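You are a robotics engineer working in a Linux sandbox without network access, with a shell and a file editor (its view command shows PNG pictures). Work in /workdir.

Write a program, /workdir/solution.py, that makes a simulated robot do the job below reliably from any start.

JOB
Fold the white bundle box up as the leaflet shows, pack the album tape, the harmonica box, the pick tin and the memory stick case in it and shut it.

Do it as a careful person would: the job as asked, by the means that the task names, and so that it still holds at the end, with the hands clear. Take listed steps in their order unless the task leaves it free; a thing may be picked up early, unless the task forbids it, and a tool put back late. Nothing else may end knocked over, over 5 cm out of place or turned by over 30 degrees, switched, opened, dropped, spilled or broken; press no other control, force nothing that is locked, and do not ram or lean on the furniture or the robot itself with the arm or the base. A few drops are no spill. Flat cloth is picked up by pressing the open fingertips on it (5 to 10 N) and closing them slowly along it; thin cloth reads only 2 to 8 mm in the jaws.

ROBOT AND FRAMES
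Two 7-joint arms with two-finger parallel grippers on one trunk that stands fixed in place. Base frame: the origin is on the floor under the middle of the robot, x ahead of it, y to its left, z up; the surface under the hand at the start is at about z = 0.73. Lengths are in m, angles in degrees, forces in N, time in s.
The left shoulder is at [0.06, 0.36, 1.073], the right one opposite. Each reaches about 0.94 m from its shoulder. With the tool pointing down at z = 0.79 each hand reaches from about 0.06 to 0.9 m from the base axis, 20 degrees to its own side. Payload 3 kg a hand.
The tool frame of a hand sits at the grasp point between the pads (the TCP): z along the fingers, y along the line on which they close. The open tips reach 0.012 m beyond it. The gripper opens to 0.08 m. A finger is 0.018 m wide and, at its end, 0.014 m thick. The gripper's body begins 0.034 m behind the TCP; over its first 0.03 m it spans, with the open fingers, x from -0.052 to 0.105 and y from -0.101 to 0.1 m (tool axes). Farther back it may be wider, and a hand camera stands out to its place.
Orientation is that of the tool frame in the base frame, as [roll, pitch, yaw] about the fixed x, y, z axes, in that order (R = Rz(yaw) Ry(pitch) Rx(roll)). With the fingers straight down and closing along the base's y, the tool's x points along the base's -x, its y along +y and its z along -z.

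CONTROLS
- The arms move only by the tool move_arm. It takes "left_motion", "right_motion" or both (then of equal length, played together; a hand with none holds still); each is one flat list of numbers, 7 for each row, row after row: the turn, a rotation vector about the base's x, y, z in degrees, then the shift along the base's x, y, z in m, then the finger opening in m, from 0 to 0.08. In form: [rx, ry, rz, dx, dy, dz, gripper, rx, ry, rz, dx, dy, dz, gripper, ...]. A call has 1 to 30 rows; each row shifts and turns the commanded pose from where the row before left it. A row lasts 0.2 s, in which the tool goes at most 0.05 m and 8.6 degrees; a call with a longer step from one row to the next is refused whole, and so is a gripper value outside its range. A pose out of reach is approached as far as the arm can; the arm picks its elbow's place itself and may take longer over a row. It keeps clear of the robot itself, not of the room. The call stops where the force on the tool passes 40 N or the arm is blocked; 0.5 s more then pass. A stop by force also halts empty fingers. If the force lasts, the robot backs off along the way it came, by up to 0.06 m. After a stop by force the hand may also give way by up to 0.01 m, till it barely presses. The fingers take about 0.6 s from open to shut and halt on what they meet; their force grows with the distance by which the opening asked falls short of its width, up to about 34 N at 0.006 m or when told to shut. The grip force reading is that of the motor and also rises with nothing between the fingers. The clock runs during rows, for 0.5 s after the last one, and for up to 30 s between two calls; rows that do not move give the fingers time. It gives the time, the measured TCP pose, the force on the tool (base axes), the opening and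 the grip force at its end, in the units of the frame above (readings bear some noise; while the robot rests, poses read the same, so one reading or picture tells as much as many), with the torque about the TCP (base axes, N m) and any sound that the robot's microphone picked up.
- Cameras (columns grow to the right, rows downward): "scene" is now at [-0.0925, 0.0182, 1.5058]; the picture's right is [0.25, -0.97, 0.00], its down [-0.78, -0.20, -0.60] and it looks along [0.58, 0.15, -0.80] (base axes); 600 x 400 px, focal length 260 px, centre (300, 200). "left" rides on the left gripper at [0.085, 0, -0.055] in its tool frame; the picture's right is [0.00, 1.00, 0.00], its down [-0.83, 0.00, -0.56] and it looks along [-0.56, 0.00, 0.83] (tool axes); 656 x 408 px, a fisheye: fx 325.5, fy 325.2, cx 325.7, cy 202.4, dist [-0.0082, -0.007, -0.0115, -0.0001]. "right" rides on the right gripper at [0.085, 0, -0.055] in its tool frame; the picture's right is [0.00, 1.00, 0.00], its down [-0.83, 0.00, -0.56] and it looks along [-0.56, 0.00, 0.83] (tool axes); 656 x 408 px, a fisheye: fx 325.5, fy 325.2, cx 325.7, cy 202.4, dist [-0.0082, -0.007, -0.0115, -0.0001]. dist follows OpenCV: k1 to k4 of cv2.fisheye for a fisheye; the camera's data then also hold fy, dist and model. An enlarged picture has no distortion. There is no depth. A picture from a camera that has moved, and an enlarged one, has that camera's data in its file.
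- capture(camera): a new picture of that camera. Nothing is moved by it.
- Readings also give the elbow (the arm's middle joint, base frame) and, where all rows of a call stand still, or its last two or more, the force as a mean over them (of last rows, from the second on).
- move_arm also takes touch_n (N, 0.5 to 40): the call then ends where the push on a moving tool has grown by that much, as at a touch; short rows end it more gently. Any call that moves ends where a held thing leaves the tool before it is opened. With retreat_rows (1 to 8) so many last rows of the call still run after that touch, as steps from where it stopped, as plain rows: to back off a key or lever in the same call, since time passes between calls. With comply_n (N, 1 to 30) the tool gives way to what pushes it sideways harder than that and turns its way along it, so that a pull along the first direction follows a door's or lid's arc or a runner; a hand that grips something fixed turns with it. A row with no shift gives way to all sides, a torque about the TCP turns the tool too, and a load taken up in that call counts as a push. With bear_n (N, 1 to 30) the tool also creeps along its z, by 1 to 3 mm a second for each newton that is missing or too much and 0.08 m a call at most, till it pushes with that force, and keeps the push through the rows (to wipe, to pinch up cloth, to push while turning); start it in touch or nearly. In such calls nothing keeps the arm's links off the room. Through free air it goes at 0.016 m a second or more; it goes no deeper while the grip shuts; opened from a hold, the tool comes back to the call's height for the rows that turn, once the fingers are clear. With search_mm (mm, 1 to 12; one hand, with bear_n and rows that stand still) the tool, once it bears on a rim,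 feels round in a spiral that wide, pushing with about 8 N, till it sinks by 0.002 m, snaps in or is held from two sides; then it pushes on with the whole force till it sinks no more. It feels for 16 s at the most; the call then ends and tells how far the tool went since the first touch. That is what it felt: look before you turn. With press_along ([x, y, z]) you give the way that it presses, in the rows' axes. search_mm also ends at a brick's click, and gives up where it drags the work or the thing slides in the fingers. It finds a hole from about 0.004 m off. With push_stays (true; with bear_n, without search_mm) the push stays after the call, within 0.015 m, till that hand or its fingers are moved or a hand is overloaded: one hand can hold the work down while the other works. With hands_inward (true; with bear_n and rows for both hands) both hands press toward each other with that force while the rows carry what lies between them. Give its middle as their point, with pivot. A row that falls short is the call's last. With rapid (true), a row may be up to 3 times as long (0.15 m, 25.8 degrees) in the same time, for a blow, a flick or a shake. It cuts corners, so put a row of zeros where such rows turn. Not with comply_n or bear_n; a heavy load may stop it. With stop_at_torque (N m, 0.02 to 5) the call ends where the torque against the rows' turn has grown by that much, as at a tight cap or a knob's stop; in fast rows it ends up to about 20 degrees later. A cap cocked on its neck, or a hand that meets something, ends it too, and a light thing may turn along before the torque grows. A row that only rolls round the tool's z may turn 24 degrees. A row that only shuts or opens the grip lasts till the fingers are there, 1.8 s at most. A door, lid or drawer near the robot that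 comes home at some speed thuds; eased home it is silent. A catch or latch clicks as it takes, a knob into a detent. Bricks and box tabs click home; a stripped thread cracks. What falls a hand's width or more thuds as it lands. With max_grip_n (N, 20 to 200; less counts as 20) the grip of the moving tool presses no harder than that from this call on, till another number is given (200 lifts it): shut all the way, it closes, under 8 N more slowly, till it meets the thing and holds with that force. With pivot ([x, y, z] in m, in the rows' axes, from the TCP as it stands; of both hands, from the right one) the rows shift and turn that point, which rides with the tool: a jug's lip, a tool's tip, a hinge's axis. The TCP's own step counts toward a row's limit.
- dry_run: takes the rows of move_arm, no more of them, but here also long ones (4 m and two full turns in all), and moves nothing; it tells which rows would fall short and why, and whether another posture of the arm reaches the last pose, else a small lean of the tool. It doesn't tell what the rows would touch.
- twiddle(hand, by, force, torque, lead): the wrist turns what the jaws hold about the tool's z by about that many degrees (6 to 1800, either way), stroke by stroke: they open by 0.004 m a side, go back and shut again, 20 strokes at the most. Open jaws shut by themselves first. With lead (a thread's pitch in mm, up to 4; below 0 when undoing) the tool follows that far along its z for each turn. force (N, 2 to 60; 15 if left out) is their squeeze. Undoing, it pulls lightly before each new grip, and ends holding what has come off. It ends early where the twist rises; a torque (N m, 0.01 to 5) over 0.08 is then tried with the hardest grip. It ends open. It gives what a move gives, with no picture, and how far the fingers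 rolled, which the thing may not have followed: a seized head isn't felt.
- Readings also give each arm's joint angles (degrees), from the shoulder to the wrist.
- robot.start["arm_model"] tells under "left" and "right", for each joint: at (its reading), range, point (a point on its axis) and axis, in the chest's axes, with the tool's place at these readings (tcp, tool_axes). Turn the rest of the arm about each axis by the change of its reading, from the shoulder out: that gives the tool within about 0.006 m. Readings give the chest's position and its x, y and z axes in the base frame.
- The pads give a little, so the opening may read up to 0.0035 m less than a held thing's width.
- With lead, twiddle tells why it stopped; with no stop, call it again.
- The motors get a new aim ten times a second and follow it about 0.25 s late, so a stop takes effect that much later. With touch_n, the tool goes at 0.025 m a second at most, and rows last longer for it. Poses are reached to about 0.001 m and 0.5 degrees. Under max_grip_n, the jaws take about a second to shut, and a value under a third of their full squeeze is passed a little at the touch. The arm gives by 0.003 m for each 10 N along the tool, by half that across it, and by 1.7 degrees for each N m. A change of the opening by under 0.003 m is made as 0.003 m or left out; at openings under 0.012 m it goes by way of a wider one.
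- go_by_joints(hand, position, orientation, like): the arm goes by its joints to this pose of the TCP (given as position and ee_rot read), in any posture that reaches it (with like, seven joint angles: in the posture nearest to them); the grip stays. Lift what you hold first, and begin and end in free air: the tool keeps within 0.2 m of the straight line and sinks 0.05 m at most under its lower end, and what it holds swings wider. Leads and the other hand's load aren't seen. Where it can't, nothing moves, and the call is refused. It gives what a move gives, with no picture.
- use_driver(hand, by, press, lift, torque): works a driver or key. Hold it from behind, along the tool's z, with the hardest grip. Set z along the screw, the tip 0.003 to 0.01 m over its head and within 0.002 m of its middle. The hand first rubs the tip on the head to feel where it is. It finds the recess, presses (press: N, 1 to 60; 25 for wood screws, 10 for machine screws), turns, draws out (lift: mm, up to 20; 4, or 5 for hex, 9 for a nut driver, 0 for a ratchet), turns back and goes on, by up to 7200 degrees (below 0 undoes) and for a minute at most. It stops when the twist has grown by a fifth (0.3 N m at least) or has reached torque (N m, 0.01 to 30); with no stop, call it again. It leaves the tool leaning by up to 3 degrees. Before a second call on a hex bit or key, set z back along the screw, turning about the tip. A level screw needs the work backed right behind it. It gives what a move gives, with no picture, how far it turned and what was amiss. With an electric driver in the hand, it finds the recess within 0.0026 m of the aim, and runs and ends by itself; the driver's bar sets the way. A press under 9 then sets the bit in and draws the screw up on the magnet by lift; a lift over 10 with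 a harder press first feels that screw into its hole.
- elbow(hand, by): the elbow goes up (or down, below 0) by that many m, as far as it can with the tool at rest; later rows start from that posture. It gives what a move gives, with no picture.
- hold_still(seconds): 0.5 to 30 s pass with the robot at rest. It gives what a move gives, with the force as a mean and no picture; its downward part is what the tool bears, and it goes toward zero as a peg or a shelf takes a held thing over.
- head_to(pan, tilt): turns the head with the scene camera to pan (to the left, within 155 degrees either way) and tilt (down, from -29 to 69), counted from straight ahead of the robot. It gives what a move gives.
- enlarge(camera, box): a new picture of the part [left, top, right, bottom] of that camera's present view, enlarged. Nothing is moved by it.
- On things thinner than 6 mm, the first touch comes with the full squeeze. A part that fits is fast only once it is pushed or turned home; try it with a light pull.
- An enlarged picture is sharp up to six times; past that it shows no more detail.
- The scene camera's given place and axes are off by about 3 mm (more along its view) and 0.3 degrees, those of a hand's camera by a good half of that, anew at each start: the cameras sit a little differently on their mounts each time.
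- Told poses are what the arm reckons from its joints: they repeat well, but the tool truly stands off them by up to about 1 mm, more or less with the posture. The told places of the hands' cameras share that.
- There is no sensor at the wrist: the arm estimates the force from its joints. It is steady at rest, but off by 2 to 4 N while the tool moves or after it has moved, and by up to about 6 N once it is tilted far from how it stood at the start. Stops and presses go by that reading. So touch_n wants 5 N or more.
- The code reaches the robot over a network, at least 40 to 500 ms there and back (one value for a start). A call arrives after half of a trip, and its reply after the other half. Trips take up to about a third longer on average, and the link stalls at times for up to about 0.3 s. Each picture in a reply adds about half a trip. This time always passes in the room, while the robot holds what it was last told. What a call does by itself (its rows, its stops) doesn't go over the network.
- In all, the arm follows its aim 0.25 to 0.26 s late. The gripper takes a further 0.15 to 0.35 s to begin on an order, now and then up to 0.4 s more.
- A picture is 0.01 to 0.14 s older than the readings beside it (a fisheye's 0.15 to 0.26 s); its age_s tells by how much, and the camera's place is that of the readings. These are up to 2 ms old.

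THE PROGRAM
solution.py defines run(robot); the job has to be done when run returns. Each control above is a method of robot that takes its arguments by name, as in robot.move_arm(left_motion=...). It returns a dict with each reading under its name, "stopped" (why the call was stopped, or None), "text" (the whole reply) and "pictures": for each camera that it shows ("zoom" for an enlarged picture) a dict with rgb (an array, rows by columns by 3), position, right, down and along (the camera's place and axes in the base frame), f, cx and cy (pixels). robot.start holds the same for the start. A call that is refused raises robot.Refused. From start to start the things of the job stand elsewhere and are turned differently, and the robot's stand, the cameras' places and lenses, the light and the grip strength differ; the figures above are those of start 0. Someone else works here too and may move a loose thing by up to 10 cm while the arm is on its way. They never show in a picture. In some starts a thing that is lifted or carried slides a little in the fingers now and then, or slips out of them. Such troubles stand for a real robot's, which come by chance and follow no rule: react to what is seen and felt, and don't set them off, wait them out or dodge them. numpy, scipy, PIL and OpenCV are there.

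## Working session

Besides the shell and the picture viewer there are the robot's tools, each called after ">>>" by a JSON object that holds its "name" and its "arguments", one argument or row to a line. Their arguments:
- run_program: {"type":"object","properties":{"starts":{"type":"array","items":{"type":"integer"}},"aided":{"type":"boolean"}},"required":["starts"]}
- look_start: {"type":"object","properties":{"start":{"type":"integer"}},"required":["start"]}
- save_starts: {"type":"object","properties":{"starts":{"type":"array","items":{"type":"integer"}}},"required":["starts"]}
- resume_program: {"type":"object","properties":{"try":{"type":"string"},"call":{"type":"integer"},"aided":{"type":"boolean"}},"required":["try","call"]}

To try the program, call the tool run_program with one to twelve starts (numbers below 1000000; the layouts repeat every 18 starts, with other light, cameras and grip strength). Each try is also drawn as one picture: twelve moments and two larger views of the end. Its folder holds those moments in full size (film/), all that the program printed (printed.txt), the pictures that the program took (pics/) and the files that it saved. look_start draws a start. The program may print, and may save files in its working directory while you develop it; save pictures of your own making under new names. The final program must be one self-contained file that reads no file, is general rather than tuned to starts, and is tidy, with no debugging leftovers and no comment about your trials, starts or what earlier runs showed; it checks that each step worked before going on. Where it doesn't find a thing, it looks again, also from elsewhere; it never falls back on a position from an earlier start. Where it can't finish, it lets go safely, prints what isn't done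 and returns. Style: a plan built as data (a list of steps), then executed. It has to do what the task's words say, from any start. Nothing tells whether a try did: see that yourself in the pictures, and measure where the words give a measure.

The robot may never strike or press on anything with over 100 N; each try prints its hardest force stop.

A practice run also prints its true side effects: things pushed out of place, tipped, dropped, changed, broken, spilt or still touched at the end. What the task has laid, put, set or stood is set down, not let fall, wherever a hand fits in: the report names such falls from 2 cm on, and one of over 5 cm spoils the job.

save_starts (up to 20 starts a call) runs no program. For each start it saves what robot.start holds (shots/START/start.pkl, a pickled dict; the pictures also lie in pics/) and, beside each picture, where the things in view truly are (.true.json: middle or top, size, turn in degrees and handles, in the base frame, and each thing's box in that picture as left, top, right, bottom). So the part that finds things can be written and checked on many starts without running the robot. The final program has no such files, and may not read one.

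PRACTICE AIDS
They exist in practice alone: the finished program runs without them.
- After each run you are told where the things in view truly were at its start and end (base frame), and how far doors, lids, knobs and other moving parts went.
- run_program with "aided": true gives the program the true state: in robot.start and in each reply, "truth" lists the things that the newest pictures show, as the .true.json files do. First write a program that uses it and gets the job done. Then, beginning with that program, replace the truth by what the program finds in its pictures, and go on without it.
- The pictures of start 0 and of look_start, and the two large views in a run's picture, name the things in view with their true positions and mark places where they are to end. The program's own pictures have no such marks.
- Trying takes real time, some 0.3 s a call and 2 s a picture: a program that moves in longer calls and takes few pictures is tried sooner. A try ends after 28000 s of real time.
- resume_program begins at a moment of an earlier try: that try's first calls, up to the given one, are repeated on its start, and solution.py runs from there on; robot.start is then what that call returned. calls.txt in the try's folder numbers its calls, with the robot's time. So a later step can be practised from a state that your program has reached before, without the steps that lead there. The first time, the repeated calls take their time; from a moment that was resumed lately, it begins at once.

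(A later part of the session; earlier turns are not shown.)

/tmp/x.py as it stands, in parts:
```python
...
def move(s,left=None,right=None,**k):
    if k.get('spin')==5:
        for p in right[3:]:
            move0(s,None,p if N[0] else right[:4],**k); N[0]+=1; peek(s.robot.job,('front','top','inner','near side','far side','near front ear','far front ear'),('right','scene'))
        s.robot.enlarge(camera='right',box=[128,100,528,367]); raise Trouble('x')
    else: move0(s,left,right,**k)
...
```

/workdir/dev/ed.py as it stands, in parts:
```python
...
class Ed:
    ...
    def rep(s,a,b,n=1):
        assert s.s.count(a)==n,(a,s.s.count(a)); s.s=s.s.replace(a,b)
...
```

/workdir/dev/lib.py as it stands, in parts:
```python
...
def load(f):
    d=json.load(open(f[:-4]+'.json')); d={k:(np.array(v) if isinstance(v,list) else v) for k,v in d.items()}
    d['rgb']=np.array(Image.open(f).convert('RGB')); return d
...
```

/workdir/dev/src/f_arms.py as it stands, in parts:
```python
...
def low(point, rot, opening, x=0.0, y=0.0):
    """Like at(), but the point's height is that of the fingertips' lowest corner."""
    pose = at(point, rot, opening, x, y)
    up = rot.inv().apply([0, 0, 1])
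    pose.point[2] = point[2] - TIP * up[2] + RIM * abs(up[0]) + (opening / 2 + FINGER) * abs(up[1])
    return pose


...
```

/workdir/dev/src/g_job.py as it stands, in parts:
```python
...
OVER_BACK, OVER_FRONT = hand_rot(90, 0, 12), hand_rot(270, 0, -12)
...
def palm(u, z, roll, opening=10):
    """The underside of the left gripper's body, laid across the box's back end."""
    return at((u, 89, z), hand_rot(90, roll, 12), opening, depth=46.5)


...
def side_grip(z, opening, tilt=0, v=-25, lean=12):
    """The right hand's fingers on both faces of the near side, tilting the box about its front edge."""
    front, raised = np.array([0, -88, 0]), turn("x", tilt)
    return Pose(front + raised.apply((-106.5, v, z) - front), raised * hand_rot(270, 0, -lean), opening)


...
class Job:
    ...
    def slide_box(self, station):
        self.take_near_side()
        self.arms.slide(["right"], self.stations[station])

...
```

```bash
cd /workdir/dev; cat src/c_vision.py; cat lp.sh lg.sh; ./lp.sh x | tail -40
```

```text
# ---------------------------------------------------------------- seeing

CAMERAS = ("scene", "left", "right")
MOUNT = ("right", "down", "along", "pitch", "pan", "roll")


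def mount_spreads(cameras):
    """How far each camera may sit off its told place, in shift and turn."""
    return {(camera, key): spread * (1 if camera == "scene" else 0.6)
            for camera in cameras for key, spread in zip(MOUNT, (3, 3, 5, 0.3, 0.3, 0.3))}


class Picture:
    """A white-balanced picture with its camera. A state may correct the camera's mount."""

    def __init__(self, camera, data):
        self.camera, self.data = camera, data
        rgb = np.asarray(data["rgb"], np.float32)
        low, high = rgb.min(2), rgb.max(2)
        usable = (high < 250) & (low > 0.55 * high)
        white = rgb[usable & (low >= np.percentile(low[usable], 85))].mean(0)
        self.rgb = rgb * (200 / white)

    def mount(self, state):
        error = np.array([state.get((self.camera, key), 0.0) for key in MOUNT])
        axes = np.array([self.data[key] for key in MOUNT[:3]])
        eye = 1000 * np.array(self.data["position"]) - (0, 0, TABLE_Z) + error[:3] @ axes
        return eye, cv2.Rodrigues(np.radians(error[3:]))[0] @ axes

    def pixels(self, points, state):
        eye, axes = self.mount(state)
        local, data = (points - eye) @ axes.T, self.data
        if data.get("model") == "fisheye":
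            radius = np.hypot(local[..., 0], local[..., 1]) + 1e-9
            angle = np.minimum(np.arctan2(radius, local[..., 2]), 1.3)
            scale = angle * np.polyval([*data["dist"][::-1], 1], angle ** 2) / radius
        else:
            scale = 1 / np.maximum(local[..., 2], 1e-3)
        focal = np.array([data["f"], data.get("fy", data["f"])])
        return local[..., :2] * scale[..., None] * focal + (data["cx"] - 0.5, data["cy"] - 0.5)

    def colours(self, pixels):
        """Colours at the pixels; black outside the picture."""
        flat = pixels.astype(np.float32).reshape(len(pixels), -1, 2)
        return cv2.remap(self.rgb, flat, None, cv2.INTER_LINEAR).reshape(*pixels.shape[:-1], 3)


def greenness(rgb):
    return (rgb[..., 1] - np.maximum(rgb[..., 0], rgb[..., 2] - 4)) / (rgb.sum(-1) + 20)


def brownness(rgb):
    return (rgb[..., 0] - rgb[..., 2]) / (rgb.sum(-1) + 20)


def is_table(rgb):
    return greenness(rgb) > 0.04


def is_card(rgb):
    return (rgb.min(-1) > 100) & (np.ptp(rgb, axis=-1) < 0.2 * rgb.max(-1))


def visible_marks(picture, state):
    """The marks that lie on the box's outline and those on cut edges that face the camera.

    Gives for each its number, its offset across the card and the way out of the box or edge.
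    """
    placed = placed_panels(state)
    points, along, outward, up, cut = edge_marks(placed)
    eye = picture.mount(state)[0]
    view = unit(points - eye)
    across = unit(np.cross(along, view))
    outline = []
    for face in (1, -1):
        out = across * np.sign(dot(across, outward + face * up))[:, None]
        rim = points + face * up * CARD / 2
        index = np.flatnonzero(dot(view, outward) * dot(view, face * up) < 0)
        for gap in (1.5, 6):
            index = index[np.isinf(first_hits(placed, eye, rim[index] + gap * out[index]))]
        outline.append((index, np.full(len(index), face * CARD / 2), out[index]))
    index = np.flatnonzero(cut & (dot(view, outward) < -0.5))
    index = index[first_hits(placed, eye, points[index] + outward[index]) > 1]
    return [np.concatenate(part) for part in zip(*outline)], (index, np.zeros(len(index)), across[index])


def mark_places(marks, index, offset):
    return marks[0][index] + offset[:, None] * marks[3][index]


def find_outline(profiles, _, allowed):
    """The step from card to table on each profile, and whether there is a clear one."""
    green = ndimage.uniform_filter1d(np.clip(greenness(profiles), 0, 0.09), 4, axis=1)
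    inner, outer = np.roll(green, 2, 1), np.roll(green, -3, 1)
    lit = np.roll(profiles.min(2), 3, 1) > 45
    step = (outer - inner) * allowed * lit * (inner < 0.04) * (outer > 0.04)
    rows, best = np.arange(len(profiles))[:, None], step.argmax(1)
    window = np.clip(best[:, None] + np.arange(-4, 4), 0, profiles.shape[1] - 1)
    red = profiles[rows, window, 0]
    contrast = red[:, 1] - red[:, -1]
    share = np.clip((red - red[:, -1:]) / np.maximum(contrast, 1)[:, None], 0, 1)
    share[:, 0] = 1
    place = np.where(contrast > 30, window[:, 0] - 0.5 + share.sum(1), best)
    return place, step.max(1) > 0.03


def find_cut_edge(profiles, widths, allowed):
    """The middle of the brown strip on each profile, and whether there is a clear one."""
    brown = ndimage.gaussian_filter1d(np.clip(brownness(profiles), 0, 0.25), 0.8, axis=1)
    rows, steps = np.arange(len(profiles))[:, None], np.arange(profiles.shape[1])

    def beside(share, more):
        distance = np.rint(widths * share + more).astype(int)[:, None]
        return [brown[rows, np.clip(steps + way * distance, 0, steps[-1])] for way in (1, -1)]

    ridge = ((brown + sum(beside(0.3, 0))) / 3 - np.maximum(*beside(0.5, 2.5))) * allowed
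    best = ridge.argmax(1)
    weight = np.maximum(ridge - 0.5 * ridge.max(1, keepdims=True), 0) * (abs(steps - best[:, None]) < 7)
    return (weight @ steps) / (weight.sum(1) + 1e-9), (ridge.max(1) > 0.035) & (widths > 2)


Edges = namedtuple("Edges", "picture index offset normal pixel scale")


def measure_edges(picture, state, reach):
    """Looks for the box's edges within reach (mm) of where the state puts them."""
    marks, found = edge_marks(placed_panels(state)), []
    steps = np.arange(-48, 49)
    for (index, offset, out), finder in zip(visible_marks(picture, state), (find_outline, find_cut_edge)):
        if not len(index):
            continue
        points = mark_places(marks, index, offset)
        pixel = picture.pixels(points, state)
        along, across, thick = (picture.pixels(points + way, state) - pixel
                                for way in (marks[1][index], out, CARD * marks[3][index]))
        normal = unit(along[:, ::-1] * (1, -1))
        normal *= np.sign(dot(normal, across))[:, None]
        scale = dot(normal, across)
        line = pixel[:, None] + steps[:, None] * normal[:, None]
        colours = np.array([picture.colours(line + k * along[:, None]) for k in np.arange(-3, 3.1, 0.75)])
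        inside = ndimage.minimum_filter1d(colours.sum(3).min(0), 9, axis=1) > 12
        allowed = inside & (abs(steps) <= np.clip(reach * scale, 3, 40)[:, None])
        place, clear = finder(colours.mean(0), abs(dot(normal, thick)), allowed)
        pixel = pixel + (place + steps[0])[:, None] * normal
        found.append(Edges(picture, *(a[clear] for a in (index, offset, normal, pixel, scale))))
    return found


def fit_box(pictures, guess, spreads, reach=12):
    """Fits the state's entries named in spreads to the pictures.

    Gives the new state and how uncertain each fitted entry still is.
    """
    keys, prior = list(spreads), np.array(list(spreads.values()), float)
    start = np.array([guess.get(key, 0.0) for key in keys])
    values = start.copy()

    def misses(values, found):
        state = {**guess, **dict(zip(keys, values))}
        marks = edge_marks(placed_panels(state))
        return np.concatenate([[]] + [
            dot(e.picture.pixels(mark_places(marks, e.index, e.offset), state) - e.pixel, e.normal)
            / (0.5 + 0.3 * e.scale) for e in found])

    for near in np.geomspace(reach, 2, 5):
        state = {**guess, **dict(zip(keys, values))}
        found = [edges for picture in pictures for edges in measure_edges(picture, state, near)]
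        miss = misses(values, found)
        slopes = np.array([(misses(values + 0.01 * step, found) - miss) / 0.01 for step in np.eye(len(keys))]).T
        change = np.zeros(len(keys))
        for width in np.geomspace(2 * near, near / 2, 8):
            weights = 0.25 / (1 + ((miss + slopes @ change) / width) ** 2) ** 2
            information = slopes.T * weights @ slopes + np.diag(prior ** -2)
            change = -np.linalg.solve(information, slopes.T @ (weights * miss) + (values - start) / prior ** 2)
        values = values + change
    return {**guess, **dict(zip(keys, values))}, dict(zip(keys, np.diag(np.linalg.inv(information)) ** 0.5))


GRID = 4.0
GRID_X, GRID_Y = np.arange(100, 1000, GRID), np.arange(-600, 1000, GRID)


def top_view(picture, state):
    """The picture laid on the table's plane, with x down the rows and y along them."""
    x, y = np.meshgrid(GRID_X, GRID_Y, indexing="ij")
    return picture.colours(picture.pixels(np.dstack([x, y, 0 * x]), state))


def search_box(picture, guess, span, yaws):
    """Searches round the guess for the place where card lies inside the outline and table outside."""
    view, (index, offset, out) = top_view(picture, guess), visible_marks(picture, guess)[0]
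    eye, middle = picture.mount(guess)[0], np.array([guess["x"], guess["y"]])
    points = mark_places(edge_marks(placed_panels(guess)), index, offset)[::2]
    shifts = np.stack(np.meshgrid(*[np.arange(-span, span + 1, 8)] * 2), -1).reshape(-1, 1, 2)
    best = (-1, guess)
    for yaw in yaws:
        score = 0
        for gap, mask in ((-7, is_card(view)), (7, is_table(view))):
            ray = points + gap * out[::2] - eye
            shadow = (eye - ray * eye[2] / ray[:, 2:])[:, :2] - middle
            places = shadow @ turn("z", yaw).as_matrix()[:2, :2].T + middle + shifts
            cells = np.clip(np.rint((places - (GRID_X[0], GRID_Y[0])) / GRID), 0, np.array(mask.shape) - 1)
            score = score + mask[tuple(cells.astype(int).transpose(2, 0, 1))] / 2
        score = (score ** 2).mean(1)
        if score.max() > best[0]:
            x, y = middle + shifts[score.argmax(), 0]
            best = (score.max(), {**guess, "x": x, "y": y, "yaw": guess["yaw"] + yaw})
    return best

/workdir/dev/lg.sh ${1:-r} | grep -v spot | sed -e ':a;N;$!ba;s/ *\n *PEEK/ PEEK/g' | sed 's/stopped in row/STOP/; s/the commanded pose is now the measured one//' | cut -c1-230
#!/bin/bash
# last run's log, right hand only with -r
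d=$(ls -d /workdir/runs/* | tail -${2:-1} | head -1); echo $d
if [ "$1" = r ]; then sed -E 's/ l p\[[^]]*\] f\[[^]]*\] g[0-9.\/-]+//' $d/log.txt | cut -c1-200; else cut -c1-230 $d/log.txt; fi
   122 move t213.0 l p[-4.  82.9 16.4] f[ 1.6  1.9 17.6] g30.4/0 r p[  0.1 -78.3  25.6] f[ 0.9 -1.2  1.7] g18.6/7 
   123 move t215.0 l p[-4.  82.7 16.4] f[ 1.7  1.6 17.8] g30.4/0 r p[ -0.2 -81.4  25.7] f[-0.1  0.6 -0.6] g14.7/11 
   124 move t216.4 l p[-4.1 82.1 16.3] f[ 1.2  0.1 17.8] g30.4/0 r p[ -0.9 -82.5  26.1] f[-0.7  5.3 -1.6] g15.9/23 
   125 move t218.4 l p[-4.  82.  16.3] f[ 1.6  0.  17.3] g30.4/0 r p[ -0.7 -82.1  27. ] f[-4.  -4.   3.5] g13.8/14 
   126 move t219.8 l p[-4.  82.  16.3] f[ 2.   0.  17.3] g30.4/0 r p[ -0.1 -81.2  27. ] f[-3.9 -0.8  5.2] g13.6/23 
   127 move t220.9 l p[-3.9 82.  16.3] f[ 2.  -0.2 17.3] g30.4/0 r p[ -0.1 -80.9  27.1] f[-1.6 -1.5  4.3] g13.1/23 
   128 move t222.8 l p[-3.9 81.6 16.2] f[ 2.5 -1.7 17.1] g30.4/0 r p[ -0.6 -80.6  22.4] f[-1.   2.   1.7] g16.6/7 
   129 move t224.2 l p[-3.9 81.6 16.2] f[ 2.3 -1.5 17.5] g30.4/0 r p[ -0.5 -80.6  22.3] f[-2.9 -4.3  5.3] g16.6/6 
   130 move t225.5 l p[-3.8 81.8 16.2] f[ 2.3 -1.  18.4] g30.4/0 r p[ -0.  -81.2  23.6] f[-0.3 -4.   1.1] g13.3/12 
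   131 move t227.1 l p[-4.1 82.2 16.3] f[ 1.7 -0.2 19.5] g30.4/0 r p[  0.3 -82.9  24.3] f[ 1.8  0.5 -3. ] g9.7/13 
   132 move t228.7 l p[-4.2 81.2 16.1] f[ 1.1 -1.9 19.9] g30.4/0 r p[ -1.2 -84.3  23.4] f[ 2.6  5.5 -3.9] g11.3/16 
   133 move t230.0 l p[-4.2 81.1 16.1] f[ 1.1 -2.3 19.7] g30.4/0 r p[ -1.3 -84.7  23.7] f[ 1.2  2.6 -3.1] g12.6/21 
   134 move t231.6 l p[-4.1 81.2 16.1] f[ 1.6 -2.  19.4] g30.4/0 r p[ -0.8 -84.2  24. ] f[-1.5 -0.3 -5.5] g10.8/16 
   135 move t233.4 l p[-4.  81.4 16.1] f[ 2.2 -1.7 19.4] g30.4/0 r p[ -0.2 -83.5  24.7] f[-3.5 -0.7 -3.5] g9.4/18 
   136 move t234.6 l p[-4.  81.4 16.1] f[ 1.9 -1.8 19.2] g30.4/0 r p[ -0.2 -83.5  25.1] f[ 0.7  2.3 -1.9] g9.2/19 
   137 move t236.4 l p[-4.  81.4 16.1] f[ 1.7 -1.8 19.4] g30.4/0 r p[  0.1 -83.9  22.4] f[ 0.8 -0.1 -1.3] g10.8/1 
   138 move t239.0 l p[-4.  81.4 16.1] f[ 3.5 -1.  17.5] g30.4/0 r p[  0.3 -82.1  20. ] f[-7.8 -9.9 20.6] g12.0/4 heard: click, click
   139 move t241.4 l p[-4.  81.4 16.1] f[ 2.  -1.6 18.8] g30.4/0 r p[  0.  -84.1 101.5] f[-0.7 -1.2 -2.1] g29.9/0 
   140 move t242.9 l p[-3.9 81.3 16.4] f[ 1.1 -0.3  3.6] g30.4/0 r p[-35.8 -63.7 111.2] f[ 0.5 -1.5 -1. ] g29.9/0 right hand out of reach, approached as far as the arm can: row 5 (row 5: the arm would meet the other arm; short by 
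Traceback (most recent call last):
  File "solution.py", line 1172, in run
    ok = perform(job, step) if 'perform' in globals() else step.action(job, *step.arguments)
                                                           ~~~~~~~~~~~^^^^^^^^^^^^^^^^^^^^^^
  File "solution.py", line 894, in lock_tabs
    arms.move([palm(-1, 58, 0, 30), palm(0, 170, 0, 30)], side_grip(130, 30))
    ~~~~~~~~~^^^^^^^^^^^^^^^^^^^^^^^^^^^^^^^^^^^^^^^^^^^^^^^^^^^^^^^^^^^^^^^^
  File "solution.py", line 487, in move
    self.follow({hand: [to_table(pose, self.place) for pose in path] for hand, path in paths.items()}, **manner)
    ~~~~~~~~~~~^^^^^^^^^^^^^^^^^^^^^^^^^^^^^^^^^^^^^^^^^^^^^^^^^^^^^^^^^^^^^^^^^^^^^^^^^^^^^^^^^^^^^^^^^^^^^^^^^
  File "solution.py", line 511, in follow
    self.play(rows + [last] * hold, carrying)
    ~~~~~~~~~^^^^^^^^^^^^^^^^^^^^^^^^^^^^^^^^
  File "solution.py", line 531, in play
    self.check_reach()
    ~~~~~~~~~~~~~~~~^^
  File "solution.py", line 546, in check_reach
    raise Trouble(f"the {hand} hand fell short of its pose")
<run_path>.Trouble: the left hand fell short of its pose

   END 143 err -0.7 0.5 yaw -0.4/0 (nbe 89/85) (front 29/90) (top 3/85) (inner 14/94)
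```

```bash
cd /workdir/dev; grep "^   140" /workdir/runs/096_start8/log.txt; cat sim.py; cat scan.py; cat build.py
```

```text
   140 move t242.9 l p[-3.9 81.3 16.4] f[ 1.1 -0.3  3.6] g30.4/0 r p[-35.8 -63.7 111.2] f[ 0.5 -1.5 -1. ] g29.9/0 right hand out of reach, approached as far as the arm can: row 5 (row 5: the arm would meet the other arm; short by 0.01 m and 7.0
# offline kinematic check of the plan:  sim.py [layouts] [first step] [last step]
import sys,glob,pickle
sys.path.insert(0,'/workdir/dev')
import kin as K
for f in sorted(glob.glob('/workdir/dev/src/*.py')): exec(compile(open(f).read(),f,'exec'))
np.set_printoptions(precision=0,suppress=True,linewidth=200)
LAY=pickle.load(open('/workdir/dev/layouts.pkl','rb'))
class Refused(Exception): pass
class Fake:
    Refused=Refused
    def __init__(s,i):
        s.start=pickle.load(open(f'/workdir/shots/{i}/start.pkl','rb')); s.t=0; s.i=i
        s.q={h:np.array(s.start[h+'_joint angles']) for h in HANDS}; s.g={h:80. for h in HANDS}
        s.cmd={h:(1000*np.array(s.start[h+'_position']),turn('xyz',s.start[h+'_ee_rot'])) for h in HANDS}
        s.table,_,T=LAY[i]; s.T=T; lf=T.get('box leaflet')
        s.leaf=(np.array(lf['centre'][:2])*1000,lf['yaw']+90) if lf else (np.array([s.table[2]+108,LAY[i][1][1]+50]),0)
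        s.wall=s.table[1] if i!=8 else 770; s.reset(); s.goods=[n for n in('album tape','harmonica box','pick tin','memory stick case')]
    def reset(s): s.w={}
    def rec(s,k,v,info=''):
        if k not in s.w or v<s.w[k][0]: s.w[k]=(v,info)
    def check(s):
        S={h:K.spheres(h,s.q[h],s.g[h]) for h in HANDS}
        A={h:np.vstack([v for k,v in S[h].items() if k not in('base','sh','upper')]) for h in HANDS}
        d=np.linalg.norm(A['left'][:,None,:3]-A['right'][None,:,:3],axis=2)-A['left'][:,None,3]-A['right'][None,:,3]
        if d.min()<s.w.get('gap',(1e9,))[0]: s.rec('gap',d.min(),'/'.join(K.gap(S['left'],S['right'])[1:]) if d.min()<30 else '')
        g=K.gap({k:S['left'][k] for k in('base','sh','upper')},{k:v for k,v in S['right'].items() if k not in('base','sh','upper','fingers')}); s.rec('sh',g[0],g[1]+'/'+g[2]); g=K.gap({'base':S['left']['base']},{k:S['right'][k] for k in('body','cam','l7')}); s.rec('base',g[0],g[2])
        for h in HANDS:
            a=A[h]; l=turn('z',-s.leaf[1]).apply(a[:,:3]-(*s.leaf[0],730))
            z=np.clip(l[:,2],0,265); front=-96.5+z*96.5/265*1.0
            dx=np.maximum(front-l[:,0],0)*cos(20); dy=np.maximum(abs(l[:,1])-210,0); dz=np.maximum(l[:,2]-265,0)
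            s.rec('leaf',(np.sqrt(dx**2+dy**2+dz**2)-a[:,3]).min(),h[0])
            s.rec('wall',*min(((np.hypot(np.maximum(s.wall-v[:,1],0),np.maximum(s.table[0]-25-v[:,0],0))-v[:,3]).min(),k) for k,v in S[h].items()))
            lo,hi=np.array(K.M[h]['range']).T; m=np.minimum(s.q[h]-lo,hi-s.q[h]); s.rec('lim',m.min(),f'{h[0]}{m.argmin()+1}')
            own=K.gap({k:S[h][k] for k in('body','cam','l7','grip','l6','wrist')},{k:S[h][k] for k in('base','sh','upper')}); s.rec('own',own[0],h[0]+own[1]+'/'+own[2])
            for n in s.goods:
                t=s.T[n]; l=abs(turn('z',-t['yaw']).apply(a[:,:3]-1000*np.array(t['centre'])))-500*np.array(t['size'])
                s.rec('goods',(np.linalg.norm(np.maximum(l,0),axis=1)-a[:,3]).min(),n[:5])
    def reply(s):
        r={'stopped':None,'text':'heard: click, click','t':s.t}
        for h in HANDS: r.update({h+'_position':s.cmd[h][0]/1000,h+'_ee_rot':s.cmd[h][1].as_euler('xyz',degrees=True),h+'_opening':s.g[h]/1000,h+'_force':np.array([19.*(1 if h=='left' else -1),0,20]),h+'_joint angles':s.q[h]})
        return r
    def hold_still(s,seconds): s.t+=seconds; return s.reply()
    def move_arm(s,left_motion=None,right_motion=None,**k):
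        R={h:np.reshape(m,(-1,7)) for h,m in zip(HANDS,(left_motion,right_motion)) if m is not None}; n=len(next(iter(R.values()))); assert n<=30; acc=0
        for i in range(n):
            for h in R:
                r=R[h][i]; assert np.linalg.norm(r[:3])<=8.6 and np.linalg.norm(r[3:6])<=.05
                s.cmd[h]=(s.cmd[h][0]+r[3:6]*1000,Rotation.from_rotvec(r[:3],degrees=True)*s.cmd[h][1]); s.g[h]=r[6]*1000+8*(h=='right' and abs(r[6]*1000+8-getattr(s,'width',-99))<.1)
                acc+=np.linalg.norm(r[3:6])*1000+3*np.linalg.norm(r[:3])
            if acc>20 or i==n-1:
                acc=0
                for h in R:
                    s.q[h],e=K.ik(h,s.cmd[h][0],s.cmd[h][1].as_matrix(),s.q[h],it=12); s.rec('reach',-e,h[0])
                s.check()
        s.t+=.2*n+.9; return s.reply()
    def go_by_joints(s,hand,position,orientation,like):
        p,R=1000*np.array(position),turn('xyz',orientation); q,e=K.ik(hand,p,R.as_matrix(),like)
        if e>1: s.rec('refused',-e,hand[0]); raise Refused()
        q0=s.q[hand]; n=int(abs(q-q0).max()/10)+1
        for k in range(n): s.q[hand]=q0+(q-q0)*(k+1)/n; s.check()
        s.cmd[hand]=(p,R); s.t+=1+n*.25; return s.reply()
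class Dry(Job):
    def picture(s,c): pass
    def look(s,cameras,creases=()):
        s.robot.t+=1+.3*len(cameras); s.box.update(dict(creases)); return {k:0 for k in dict(creases)}
    def find_blank(s):
        t,b,_=LAY[s.robot.i]; s.adopt(dict(zip(('x','y','yaw'),b))); s.stations=stations(Table(*t))
    def find_good(s,g,packed=False):
        t=s.robot.T[g.name]; f=Found(1000*t['centre'][0],1000*t['centre'][1],t['yaw']+90*(g is CASE),9,g.width,g.height); s.robot.width=g.width
        if not packed: s.robot.goods.remove(g.name); s.arms.move(right=s.over(g,f,150,45))
        return f
    def calibrate(s): s.reach_edges(SIDES)
LIM={'base':42,'sh':22,'gap':20,'leaf':8,'wall':15,'lim':5,'own':10,'goods':8,'reach':-1,'refused':0}
def sim(i,verbose=False,last=99):
    r=Fake(i); j=Dry(r); out=[]
    for k,st in enumerate(PLAN[:last+1]):
        r.reset(); getattr(j,st.action.__name__)(*st.arguments)
        bad=' '.join(f'{n}={v:.0f}{info}' for n,(v,info) in r.w.items() if v<LIM[n] and (k,n)!=(15,'gap'))
        if verbose: print(k,st.what[:24].ljust(24),round(r.t),r.q['left'],round(K.swivel('left',r.q['left'])),r.q['right'],round(K.swivel('right',r.q['right'])),bad)
        elif bad: out.append(f'{k}:{bad}')
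    return f'L{i} '+str(np.array(list(j.stations.values()))[:,:2].ravel())+' '+' | '.join(out)
if __name__=='__main__':
    ls=[int(x) for x in sys.argv[1].split(',')] if sys.argv[1]!='all' else range(18)
    if len(ls)==1: print(sim(ls[0],True))
    else:
        from multiprocessing import Pool
        for l in Pool(2).imap(sim,ls): print(l)
import sys; A=sys.argv; sys.argv=['x']; exec(open('/workdir/dev/sim.py').read().split("if __name__")[0])
def part(i,first,last,el,dst=None):
    r=Fake(i); j=Dry(r); j.find_blank(); j.elbow_out=j.elbow_out if el is None else (lambda most: el)
    st='fold' if first<10 else 'wings'; P=Place(*(np.array(j.stations[st])+(dst or (0,0,0)))); j.arms.place=P; j.box.update({'far side':14,'near side':12})
    if st=='fold': j.arms.move(low((70,160,130),hand_rot(180,0,10),0), low((-20,-105,130),hand_rot(180),0))
    else: j.arms.move(low((110,180,170),OVER_BACK,30),side_grip(130,30))
    r.reset(); w={}
    for k in range(first,last+1):
        s=PLAN[k]; r.reset(); getattr(j,s.action.__name__)(*s.arguments)
        for n in('gap','sh','reach','wall','leaf','lim'):
            if n not in w or r.w[n][0]<w[n][0]: w[n]=(r.w[n][0],k)
    return ' '.join(f'{n}={v:.0f}@{k}' for n,(v,k) in w.items() if v<LIM[n]+(8 if n in('gap','sh') else 0))
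def job(a): return f'L{a[0]} {a[1]} el{a[3]} {a[4:] or ""}: '+part(*a)
if __name__=='__main__':
    from multiprocessing import Pool
    for l in Pool(2).imap(job,eval(A[1])): print(l)
#!/usr/bin/env python3
# build.py final | build.py [last] | build.py RUN_START first [last] [extra.py]
import sys,glob,pickle,base64
src=''.join(open(f).read() for f in sorted(glob.glob('/workdir/dev/src/*.py'))); a=sys.argv[1:]
extra=''.join(open(x).read() for x in a if x.endswith('.py')); a=[x for x in a if not x.endswith('.py')]
if a!=['final']:
    res,first,last=None,0,99
    if a and '_' in a[0]:
        r,s=a[0].split('_'); d=f'/workdir/runs/{r}_start{s}'; first=int(a[1]); last=int(a[2]) if len(a)>2 else 99
        c,st=pickle.load(open(d+'/dev.pkl','rb'))['states'][first]; res=(c,base64.b64encode(st).decode()); print('try',d.split('/')[-1],'call',c)
    elif a: last=int(a[0])
    src+=open('/workdir/dev/wrap.py').read()+f'\nRESUME={res!r}\nFIRST,LAST={first},{last}\n'+extra
compile(src,'solution.py','exec'); open('/workdir/solution.py','w').write(src)
```

```bash
cd /workdir/dev; cat kin.py; cat ed.py; cat sheet.py
```

```text
import pickle,numpy as np
from scipy.spatial.transform import Rotation as Rot
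M=pickle.load(open('/workdir/shots/0/start.pkl','rb'))['arm_model']
CH=np.array([0,0,1073.1])
def rod(a,t):
    K=np.array([[0,-a[2],a[1]],[a[2],0,-a[0]],[-a[1],a[0],0]]); return np.eye(3)+np.sin(t)*K+(1-np.cos(t))*K@K
PT={h:np.array(M[h]['point'])*1000+CH for h in M}; AX={h:np.array(M[h]['axis'])/np.linalg.norm(M[h]['axis'],axis=1)[:,None] for h in M}
def fk(h,q):
    R=np.eye(3); t=np.zeros(3); P=[];A=[]
    for i in range(7):
        P.append(R@PT[h][i]+t); A.append(R@AX[h][i])
        Q=rod(AX[h][i],np.radians(q[i]-M[h]['at'][i])); t=t+R@(PT[h][i]-Q@PT[h][i]); R=R@Q
    return np.array(P),np.array(A),R@(np.array(M[h]['tcp'])*1000+CH)+t,R@np.array(M[h]['tool_axes']).T
def swivel(h,q):
    P,A,p,R=fk(h,q); w=P[5]-P[0]; w/=np.linalg.norm(w); e=P[3]-P[0]; e-=w*(e@w); up=np.array([0,0,1.])-w*w[2]; up/=np.linalg.norm(up)
    return np.degrees(np.arctan2(e@np.cross(up,w),e@up))   # + = elbow to the left
def seg(a,b,r,n=None):
    n=n or max(2,int(np.linalg.norm(b-a)/20)+1); return np.c_[np.linspace(a,b,n),np.full(n,r)]
def hand_spheres(p,R,g=40):
    T=lambda x,y,z: p+R@np.array([x,y,z],float)
    S={'body':np.vstack([seg(T(0,-82,-54),T(0,82,-54),20)]+[seg(T(x,-80,-80),T(x,80,-80),22) for x in(-9,9)]),
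       'fingers':np.vstack([np.vstack([seg(T(0,s*(g/2+7),4),T(0,s*(g/2+7),-6),8.5),seg(T(0,s*(g/2+9),-10),T(0,s*(g/2+15),-30),11)]) for s in(-1,1)]),
       'cam':np.vstack([seg(T(85,0,-57),T(85,0,-60),25),seg(T(85,0,-80),T(40,0,-100),14)]),
       'box':seg(T(-36,-15,-62),T(-36,15,-62),17),
       'l7':seg(T(0,0,-130),T(0,0,-250),47),'grip':seg(T(30,0,-132),T(62,0,-132),26)}
    return S
def spheres(h,q,g=40,side=-1):
    P,A,p,R=fk(h,q); S=hand_spheres(p,R,g); w=P[5]; a=A[5]*side; f=A[4]; f=f*np.sign(f@(P[3]-w))
    S['l6']=seg(w,P[6],48)
    S['wrist']=seg(w-a*5,w+a*75,50)
    S['fore']=np.vstack([seg(w+f*200,w+f*384,58),seg(w+a*75,w+f*200+a*60,40)])
    S['elbow']=seg(P[3]-A[3]*60,P[3]+A[3]*60,62)
    S['upper']=seg(P[0],P[2],62)
    S['sh']=seg(P[0]-A[1]*60,P[0]+A[1]*60,66)
    S['base']=np.vstack([seg(P[0],P[0]-(0,0,200),66),seg(P[0]-(20,0,280),P[0]-(60,0,280),90)])
    return S
def gap(S,T):
    best=(1e9,)
    for a in S:
        for b in T:
            d=(np.linalg.norm(S[a][:,None,:3]-T[b][None,:,:3],axis=2)-S[a][:,None,3]-T[b][None,:,3]).min()
            if d<best[0]: best=(round(d),a,b)
    return best
def ik(h,p,R,q0,sw=None,it=60):
    """nearest solution (least-norm steps); with sw the swivel is held"""
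    q=np.array(q0,float); lo,hi=np.array(M[h]['range']).T
    for _ in range(it):
        P,A,t,Q=fk(h,q); e=np.r_[p-t,200*Rot.from_matrix(R@Q.T).as_rotvec()]
        J=np.vstack([np.cross(A,t-P).T,200*A.T])
        if sw is not None:
            s=swivel(h,q); J=np.vstack([J,[200*(swivel(h,q+np.eye(7)[i]*.01)-s)/.01 for i in range(7)]]); e=np.r_[e,200*np.radians(sw-s)]
        n=np.linalg.norm(e)
        if n<.05: break
        q=np.clip(q+np.degrees(J.T@np.linalg.solve(J@J.T+30*np.eye(len(e)),e*min(1,60/n))),lo,hi)
    return q,n
import re
class Ed:
    def __init__(s,name):
        import glob; s.p=glob.glob(f'/workdir/dev/src/{name}*.py')[0] if '/' not in name else name; s.s=open(s.p).read()
    def __enter__(s): return s
    def __exit__(s,t,*a):
        if t is None: open(s.p,'w').write(s.s)
    def rep(s,a,b,n=1):
        assert s.s.count(a)==n,(a,s.s.count(a)); s.s=s.s.replace(a,b)
    def fn(s,name,text):
        """replace a def (function or method) by text"""
        m=re.search(r'^( *)def '+name+r'\(',s.s,re.M); assert m,name; ind=m[1]; lines=s.s[m.start():].split('\n'); k=1
        while k<len(lines) and (not lines[k].strip() or lines[k].startswith(ind+' ')): k+=1
        while not lines[k-1].strip(): k-=1
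        rest='\n'.join(lines[k:])
        s.s=s.s[:m.start()]+(text.strip('\n')+'\n'+rest if text.strip() else rest.lstrip('\n'))
import sys,glob
from PIL import Image,ImageDraw
# usage: sheet.py run cols [pattern] [scale] [first] [last]
run=sorted(glob.glob(f'/workdir/runs/*{sys.argv[1]}_*'))[-1] if sys.argv[1]!='last' else sorted(glob.glob('/workdir/runs/*'))[-1]
cols=int(sys.argv[2]); pat=sys.argv[3] if len(sys.argv)>3 else 'zoom'; sc=float(sys.argv[4]) if len(sys.argv)>4 else 1
fs=[f for f in sorted(glob.glob(run+'/pics/*.png')) if any(p in f.split('/')[-1] for p in pat.split(',')) and '/000_' not in f]
if len(sys.argv)>5: fs=fs[int(sys.argv[5]):int(sys.argv[6]) if len(sys.argv)>6 else None]
if not fs: Image.new("RGB",(20,20)).save("/tmp/a.png"); sys.exit("no pictures")
w,h=int(600*sc),int(400*sc)
W=Image.new('RGB',(w*cols,h*(-(-len(fs)//cols))))
for i,f in enumerate(fs):
    im=Image.open(f).convert('RGB').resize((w,h),Image.LANCZOS); ImageDraw.Draw(im).text((3,3),f.split('/')[-1][:-4],fill=(255,255,0)); W.paste(im,((i%cols)*w,(i//cols)*h))
W.save('/tmp/a.png'); print(run,len(fs))
```

```bash
cd /workdir/dev; export OMP_NUM_THREADS=1; python - <<'E'
from ed import Ed
with Ed('g_') as e:
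    e.rep("""        arms.move([palm(-1, 58, 0, 30), palm(0, 170, 0, 30)], side_grip(130, 30))
""","""        arms.move([palm(-1, 58, 0, 30), palm(0, 170, 0, 30)])
        arms.move(low((60, 160, 150), OVER_BACK, 30), side_grip(130, 30))
""")
    e.rep("""        self.arms.move(low((110, 180, 170), OVER_BACK, 30))
        self.slide_box("wings")""","""        self.arms.move(low((110, 180, 170), OVER_BACK, 30), side_grip(130, 30))
        self.slide_box("wings")""")
E
python sim.py 8 | tail -22; python build.py 096_8 16
```

```text
12 fold the near front ear  189 [-52.  39.  36. 138. -39.  17. -73.] 23 [ 45.  40.   8. 104.   3.  26. -42.] -5 
13 fold the far front ear   200 [-52.  39.  36. 138. -39.  17. -73.] 23 [ 39.  51.   9.  83.   4.  40. -49.] -7 
14 raise the front wall     225 [-52.  39.  36. 138. -39.  17. -73.] 23 [ 52.  34.  -8. 108.  21.  32.  29.] 4 
15 fold the front wall over 238 [-52.  39.  36. 138. -39.  17. -73.] 23 [ 62.  65. -15.  65.  12.  56.  48.] 13 
16 lock its tabs            252 [-77.  30.  63. 129. -22.  43. -90.] 26 [ 54.  42.   8.  92.   2.  36. -32.] -5 gap=14box/body
17 bring the lid within rea 265 [-70.  34.  59. 117. -23.  50. -90.] 29 [ 25.  40.  22.  98.  -3.  44. -85.] -14 
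18 reach the wings          274 [-63.  28.  48. 134. -34.  35. -39.] 20 [ 59.  44.   8.  97. -16.  32. -28.] -5 
19 start the far wing's cre 298 [-57.  35.  40. 129. -41.  33. -36.] 22 [ 56.  52.  10.  84. -13.  44. -34.] -8 
20 start the near wing's cr 323 [-64.  34.  43. 134. -48.  30. -57.] 23 [ 55.  52.  14.  85. -19.  42. -52.] -11 
21 turn the hands for the w 327 [-47.  27.  28. 129. -20.  33.  36.] 12 [73. 48. -4. 92. -0. 35. 31.] 3 
22 raise the far wing       349 [-48.  24.  29. 133. -20.  30.  37.] 12 [70. 48. -2. 87.  2. 45. 28.] 1 
23 raise the near wing      373 [-51.  31.  32. 123. -13.  49.  30.] 16 [71. 48. -3. 85.  0. 43. 29.] 2 
24 bring the box to the goo 386 [-56.   7.  38. 140.  -7.  35.  27.] 4 [ 42.  39.  13. 116.   1.  17. -44.] -8 
25 fold the lid's flap      418 [ 15.  24. -44. 133.  51.  54. -63.] -16 [ 43.  40.  12. 116.   2.  16. -45.] -8 
26 raise the back wall      434 [ 29.   2. -50. 142.  23.  44. -34.] -1 [ 41.  28.  14. 119.   3.  25. -45.] -7 
27 pack the album tape      461 [ 29.   2. -50. 142.  23.  44. -34.] -1 [61. 45. -8. 88.  8. 48. 45.] 6 
28 pack the harmonica box   481 [ 29.   2. -50. 142.  23.  44. -34.] -1 [63. 47. -9. 82.  9. 52. 46.] 7 
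29 pack the pick tin        500 [ 29.   2. -50. 142.  23.  44. -34.] -1 [54. 59. -6. 60.  6. 61. 18.] 5 
30 pack the memory stick ca 519 [ 29.   2. -50. 142.  23.  44. -34.] -1 [ 56.  50. -14.  79.  13.  53.  34.] 10 
31 swing the lid over the b 547 [ 39.  22. -29. 140.  77.  39. -52.] -10 [  3.  34.  32. 125.  13.  16. -77.] -18 
32 tuck the flap in and shu 565 [ 63.  -1. -53. 148.  17.  32.   0.] 1 [  0.  24.  36. 126.  16.  24. -77.] -14 
L8 [518. 304. 588. 225. 510. 189.] 
try 096_start8 call 120
```

>>> {"name": "resume_program", "arguments": {
  "try": "096_start8",
  "call": 120,
  "aided": true
}}

```text
start 8: the program ran to its end; ended at 442 s after 137 calls; force stops 0; side effects: goods harp is still touched; picture: runs/097_start8/film.png
truly, at the start (base frame, m): white bundle box middle [0.561, 0.267, 0.731], turned -2.0 degrees; album tape middle [0.572, -0.175, 0.773], turned -173.0 degrees; white bundle box inside top [0.562, 0.269, 0.733], turned -2.0 degrees; harmonica box middle [0.561, -0.085, 0.751], turned -173.0 degrees; pick tin middle [0.599, 0.005, 0.748], turned -173.0 degrees; memory stick case middle [0.505, -0.007, 0.747], turned -173.0 degrees; bundle goods board middle [0.56, -0.08, 0.742], turned -173.0 degrees; white bundle box front wall middle [0.558, 0.155, 0.731], turned to -0.0 degrees (shut 90.0, open 0.0); white bundle box wall top middle [0.557, 0.126, 0.731], turned to -0.0 degrees (shut 90.0, open 0.0); white bundle box left side middle [0.429, 0.271, 0.731], turned to 0.0 degrees (shut 90.0, open 0.0); white bundle box back wall middle [0.565, 0.379, 0.731], turned to -0.0 degrees (shut 90.0, open 0.0); white bundle box right side middle [0.694, 0.263, 0.731], turned to 0.0 degrees (shut 90.0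, open 0.0); white bundle box inner wall middle [0.556, 0.097, 0.731], turned to -0.0 degrees (shut 90.0, open 0.0); white bundle box left front ear middle [0.426, 0.158, 0.731], turned to -0.0 degrees (shut 90.0, open 0.0); white bundle box right front ear middle [0.69, 0.15, 0.731], turned to -0.0 degrees (shut 90.0, open 0.0); white bundle box left back ear middle [0.433, 0.383, 0.731], turned to 0.0 degrees (shut 90.0, open 0.0)
truly, at the end (base frame, m): white bundle box middle [0.509, 0.188, 0.731], turned 5.0 degrees; album tape middle [0.474, 0.164, 0.741], turned -174.0 degrees; white bundle box inside top [0.509, 0.19, 0.733], turned 5.0 degrees; harmonica box middle [0.537, -0.1, 0.751], turned -174.0 degrees; pick tin middle [0.6, 0.005, 0.748], turned -173.0 degrees; memory stick case middle [0.505, -0.007, 0.747], turned -173.0 degrees; bundle goods board middle [0.56, -0.08, 0.742], turned -173.0 degrees; white bundle box lid flap middle [0.487, 0.437, 0.887], turned to 56.6 degrees (shut 90.0, open 0.0); white bundle box lid middle [0.492, 0.379, 0.812], turned to 9.8 degrees (shut 90.0, open 0.0); white bundle box right lid wing middle [0.591, 0.378, 0.829], turned to 98.4 degrees (shut 90.0, open 0.0); white bundle box left lid wing middle [0.392, 0.359, 0.829], turned to 91.4 degrees (shut 90.0, open 0.0); white bundle box front wall middle [0.517, 0.102, 0.757], turned to 89.5 degrees (shut 90.0, open 0.0); white bundle box wall top middle [0.517, 0.105, 0.783], turned to 85.4 degrees (shut 90.0, open 0.0); white bundle box right front ear middle [0.594, 0.112, 0.757], turned to 89.6 degrees (shut 90.0, open 0.0); white bundle box inner wall middle [0.517, 0.109, 0.758], turned to 93.8 degrees (shut 90.0, open 0.0); white bundle box left front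 ear middle [0.44, 0.098, 0.757], turned to 89.6 degrees (shut 90.0, open 0.0)
truly, parts that move: white bundle box front wall turns from 90 (shut) to 0 (open) degrees: -0 at the start, -0 to 91.1 on the way, 89.5 at the end; white bundle box wall top turns from 90 (shut) to 0 (open) degrees: -0 at the start, -0 to 96.3 on the way, 85.4 at the end; white bundle box left side turns from 90 (shut) to 0 (open) degrees: 0 at the start, 0 to 91.1 on the way, 89.9 at the end; white bundle box back wall turns from 90 (shut) to 0 (open) degrees: -0 at the start, -0.1 to 87.1 on the way, 31.4 at the end; white bundle box right side turns from 90 (shut) to 0 (open) degrees: 0 at the start, 0 to 90 on the way, 89.6 at the end; white bundle box inner wall turns from 90 (shut) to 0 (open) degrees: -0 at the start, -0 to 109.6 on the way, 93.8 at the end; white bundle box left front ear turns from 90 (shut) to 0 (open) degrees: -0 at the start, -0 to 107.7 on the way, 89.6 at the end; white bundle box right front ear turns from 90 (shut) to 0 (open) degrees: -0 at the start, -0 to 107.8 on the way, 89.6 at the end
16 249 err 0.5 -0.5 yaw -0.6/-1 (nbe 89/85) front=89~1/90 top=87~15/86 inner=95~15/94
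17 262 
18 269 
19 287 err 1.3 -0.6 yaw 39.9/40 (nbe 89/85) fw=15~1/16
20 306 err 0.8 -1.1 yaw 39.6/40 (nbe 89/84) nw=10~1/10
21 311 
22 330 err 0.5 -0.6 yaw 40.5/40 (nbe 89/84) fw=99~1/99
23 352 err 0.7 -1.0 yaw 40.7/41 (ffe 95/90) (nbe 89/84) nw=89~1/92
24 364 err -0.1 0.0 yaw 40.5/41 (ffe 95/90) (nbe 89/84)
25 391 err 0.1 -0.6 yaw 5.3/5 (nbe 89/85) back=11~1/12 lid=1~2/1 flap=56~1/56
26 406 err -0.1 -1.0 yaw 5.1/5 (nbe 89/85) back=31~1/32 lid=11~2/10
27 433 [-37.  -20.8  11. ] yaw -179 tilt 0
FAILED in 28 pack the harmonica box Trouble('the harmonica box is not between the fingers')
err 0.0 -0.0 yaw 5.1/5 (ffe 95/90)
```

```bash
cd /workdir/dev; ./lg.sh r | sed -n '/== 27/,$p' | head -40; python sheet.py last 3 right,zoom 0.8 -9
```

```text
== 27 pack the album tape (call 231)
   234 move t410.0 r p[ -33.4 -251.4  200.1] f[ 1.1 -0.9 -0.5] g59.8/0 
   236 move t411.8 r p[  28.9 -366.9  158.5] f[ 0.1 -2.7 -0.5] g59.8/0 
   GOOD [  30.2 -367.2   43. ] yaw -178 tilt 90
   238 move t413.3 r p[  29.6 -366.2   95.1] f[ 1.7 -2.4  0.1] g42.8/0 
   239 move t414.7 r p[  28.6 -366.9   70.8] f[ 0.  -1.  -1.7] g42.8/0 
   240 move t416.8 r p[  28.5 -366.8   70.8] f[ 0.1 -1.1 -1.7] g16.8/17 
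   241 move t418.2 r p[  28.6 -367.1  132.3] f[ 0.  -0.9 -1.9] g16.8/17 
   242 move t422.7 r p[-37.7  -8.6  76.1] f[ 1.8  0.1 -1.8] g16.8/18 
   243 move t424.2 r p[-37.5  -8.5  63.7] f[ 1.8 -2.7 -1. ] g16.8/17 
   244 move t425.8 r p[-37.4  -8.7  63.6] f[ 1.2 -1.1  0.3] g70.2/0 
   245 move t427.5 r p[-37.5 -19.5  43.8] f[ 0.9 -0.8 -1.8] g70.2/0 
   246 move t429.7 r p[-37.7  65.3  27.8] f[ 0.7 -1.9  0.8] g0.0/18 
   247 move t431.7 r p[-38.   27.6  25.8] f[ 0.3 -1.   0.3] g0.0/18 
   248 move t433.0 r p[-38.2  32.4 110.3] f[ 0.7 -1.8 -0.8] g0.0/18 
   GOOD [-37.  -20.8  11. ] yaw -179 tilt 0
== 28 pack the harmonica box (call 249)
   250 move t436.0 r p[  27.  -276.   159.3] f[ 1.4 -1.5 -0.8] g60.0/0 
   GOOD [  27.3 -276.6   21. ] yaw -178 tilt 0
   252 move t437.7 r p[  27.1 -275.8   57.6] f[ 0.4  1.  -0.5] g60.0/0 
   253 move t439.1 r p[  27.  -276.3   44.2] f[-8.4 -4.3 26.6] g60.5/2 
   254 move t441.2 r p[  30.8 -275.8   44.9] f[-0.2 -2.1 25.3] g26.2/1 
Traceback (most recent call last):
  File "solution.py", line 1173, in run
    ok = perform(job, step) if 'perform' in globals() else step.action(job, *step.arguments)
                                                           ~~~~~~~~~~~^^^^^^^^^^^^^^^^^^^^^^
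  File "solution.py", line 995, in pack
    grip = self.pick(good, found)
  File "solution.py", line 957, in pick
    raise Trouble(f"the {good.name} is not between the fingers")
<run_path>.Trouble: the harmonica box is not between the fingers

   END 257 err 0.0 -0.0 yaw 5.1/5 (ffe 95/90)
/workdir/runs/097_start8 9
```

View /tmp/a.png

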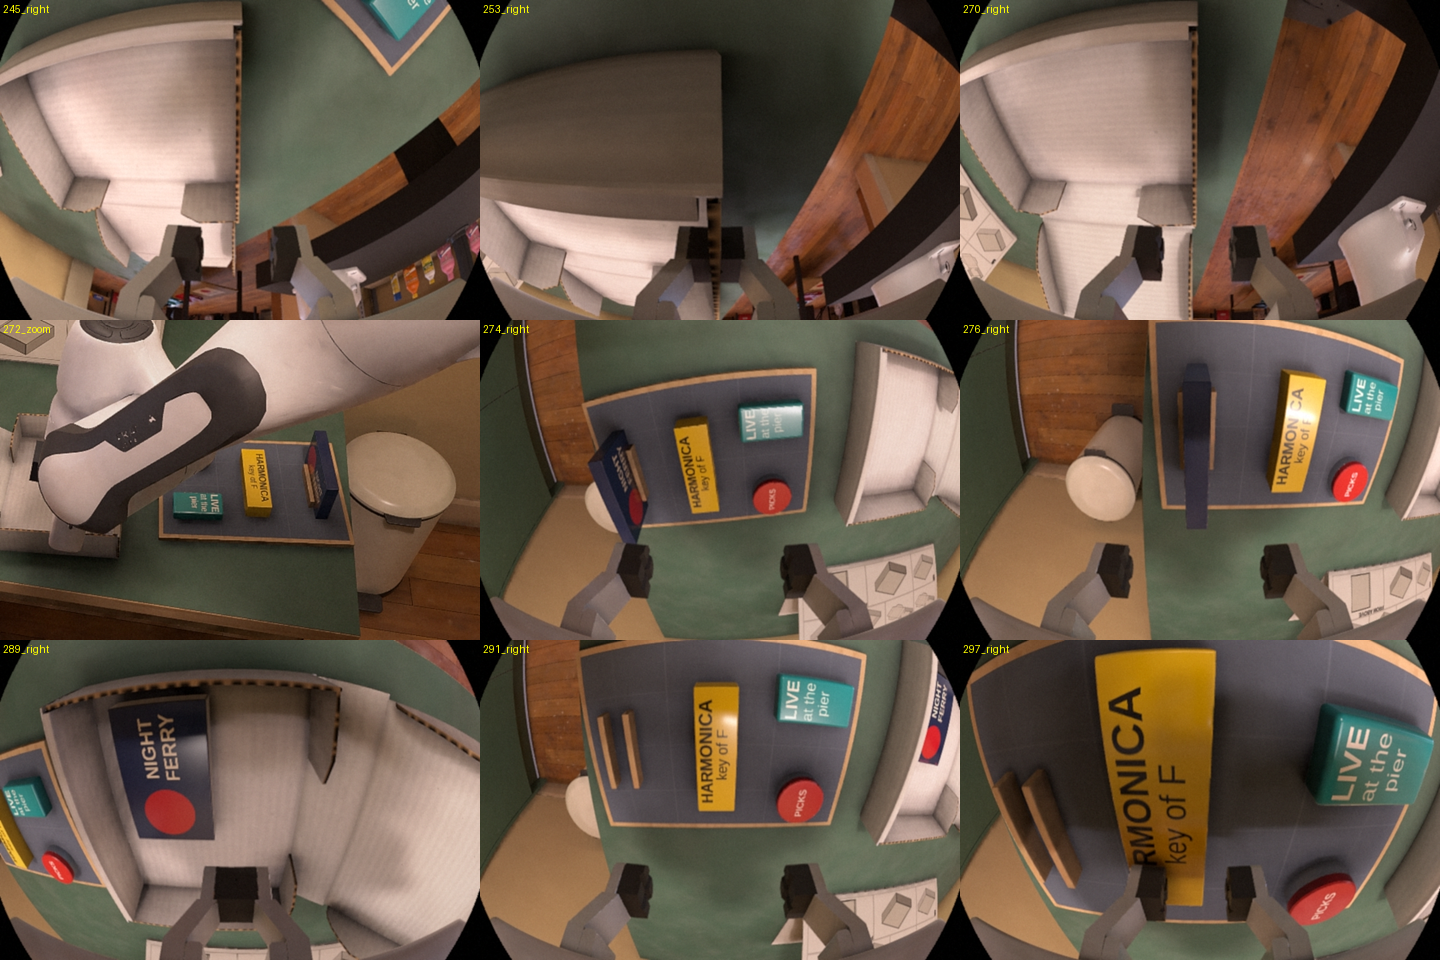

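```bash
cd /workdir/dev; ls /workdir/shots/0 /workdir/shots/0/pics; python - <<'E'
from PIL import Image
W=Image.new('RGB',(6*328,3*204))
for i in range(18):
    W.paste(Image.open(f'/workdir/shots/{i}/pics/000_right.png').resize((328,204)),((i%6)*328,(i//6)*204))
W.save('/tmp/a.png')
E
python -c "
import json;d=json.load(open('/workdir/shots/0/pics/000_right.true.json'));print(type(d));print([x for x in (d if isinstance(d,list) else d.values()) if 'tape' in str(x)][:2])" | cut -c1-900
```

```text
/workdir/shots/0:
pics
start.pkl

/workdir/shots/0/pics:
000_left.json
000_left.png
000_left.true.json
000_right.json
000_right.png
000_right.true.json
000_scene.json
000_scene.png
000_scene.true.json
<class 'dict'>
[[{'name': 'white bundle box', 'centre': [0.558, 0.235, 0.731], 'size': [0.213, 0.173, 0.003], 'yaw': 19.0, 'tilt': 0, 'foot_top_z': [0.73, 0.733], 'box': [532, 30, 653, 224]}, {'name': 'album tape', 'centre': [0.609, -0.096, 0.773], 'size': [0.109, 0.069, 0.017], 'yaw': -91.0, 'tilt': 90, 'foot_top_z': [0.739, 0.808], 'box': [327, 168, 445, 221]}, {'name': 'white bundle box inside', 'top': [0.558, 0.236, 0.733], 'size': [0.186, 0.136], 'yaw': 19.0}, {'name': 'harmonica box', 'centre': [0.519, -0.094, 0.751], 'size': [0.108, 0.034, 0.024], 'yaw': -91.0, 'tilt': 0, 'foot_top_z': [0.739, 0.763], 'box': [331, 76, 452, 124]}, {'name': 'pick tin', 'centre': [0.435, -0.041, 0.748], 'size': [0.05, 0.05, 0.018], 'yaw': -91.0, 'tilt': 0, 'foot_top_z': [0.739, 0.757], 'box': [417, -13, 484, 49]}, {'name': 'memory stick case', 'centre': [0.433, -0.136, 0.747], 'size': [0.038, 0.07, 0.017], 'yaw': -
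```

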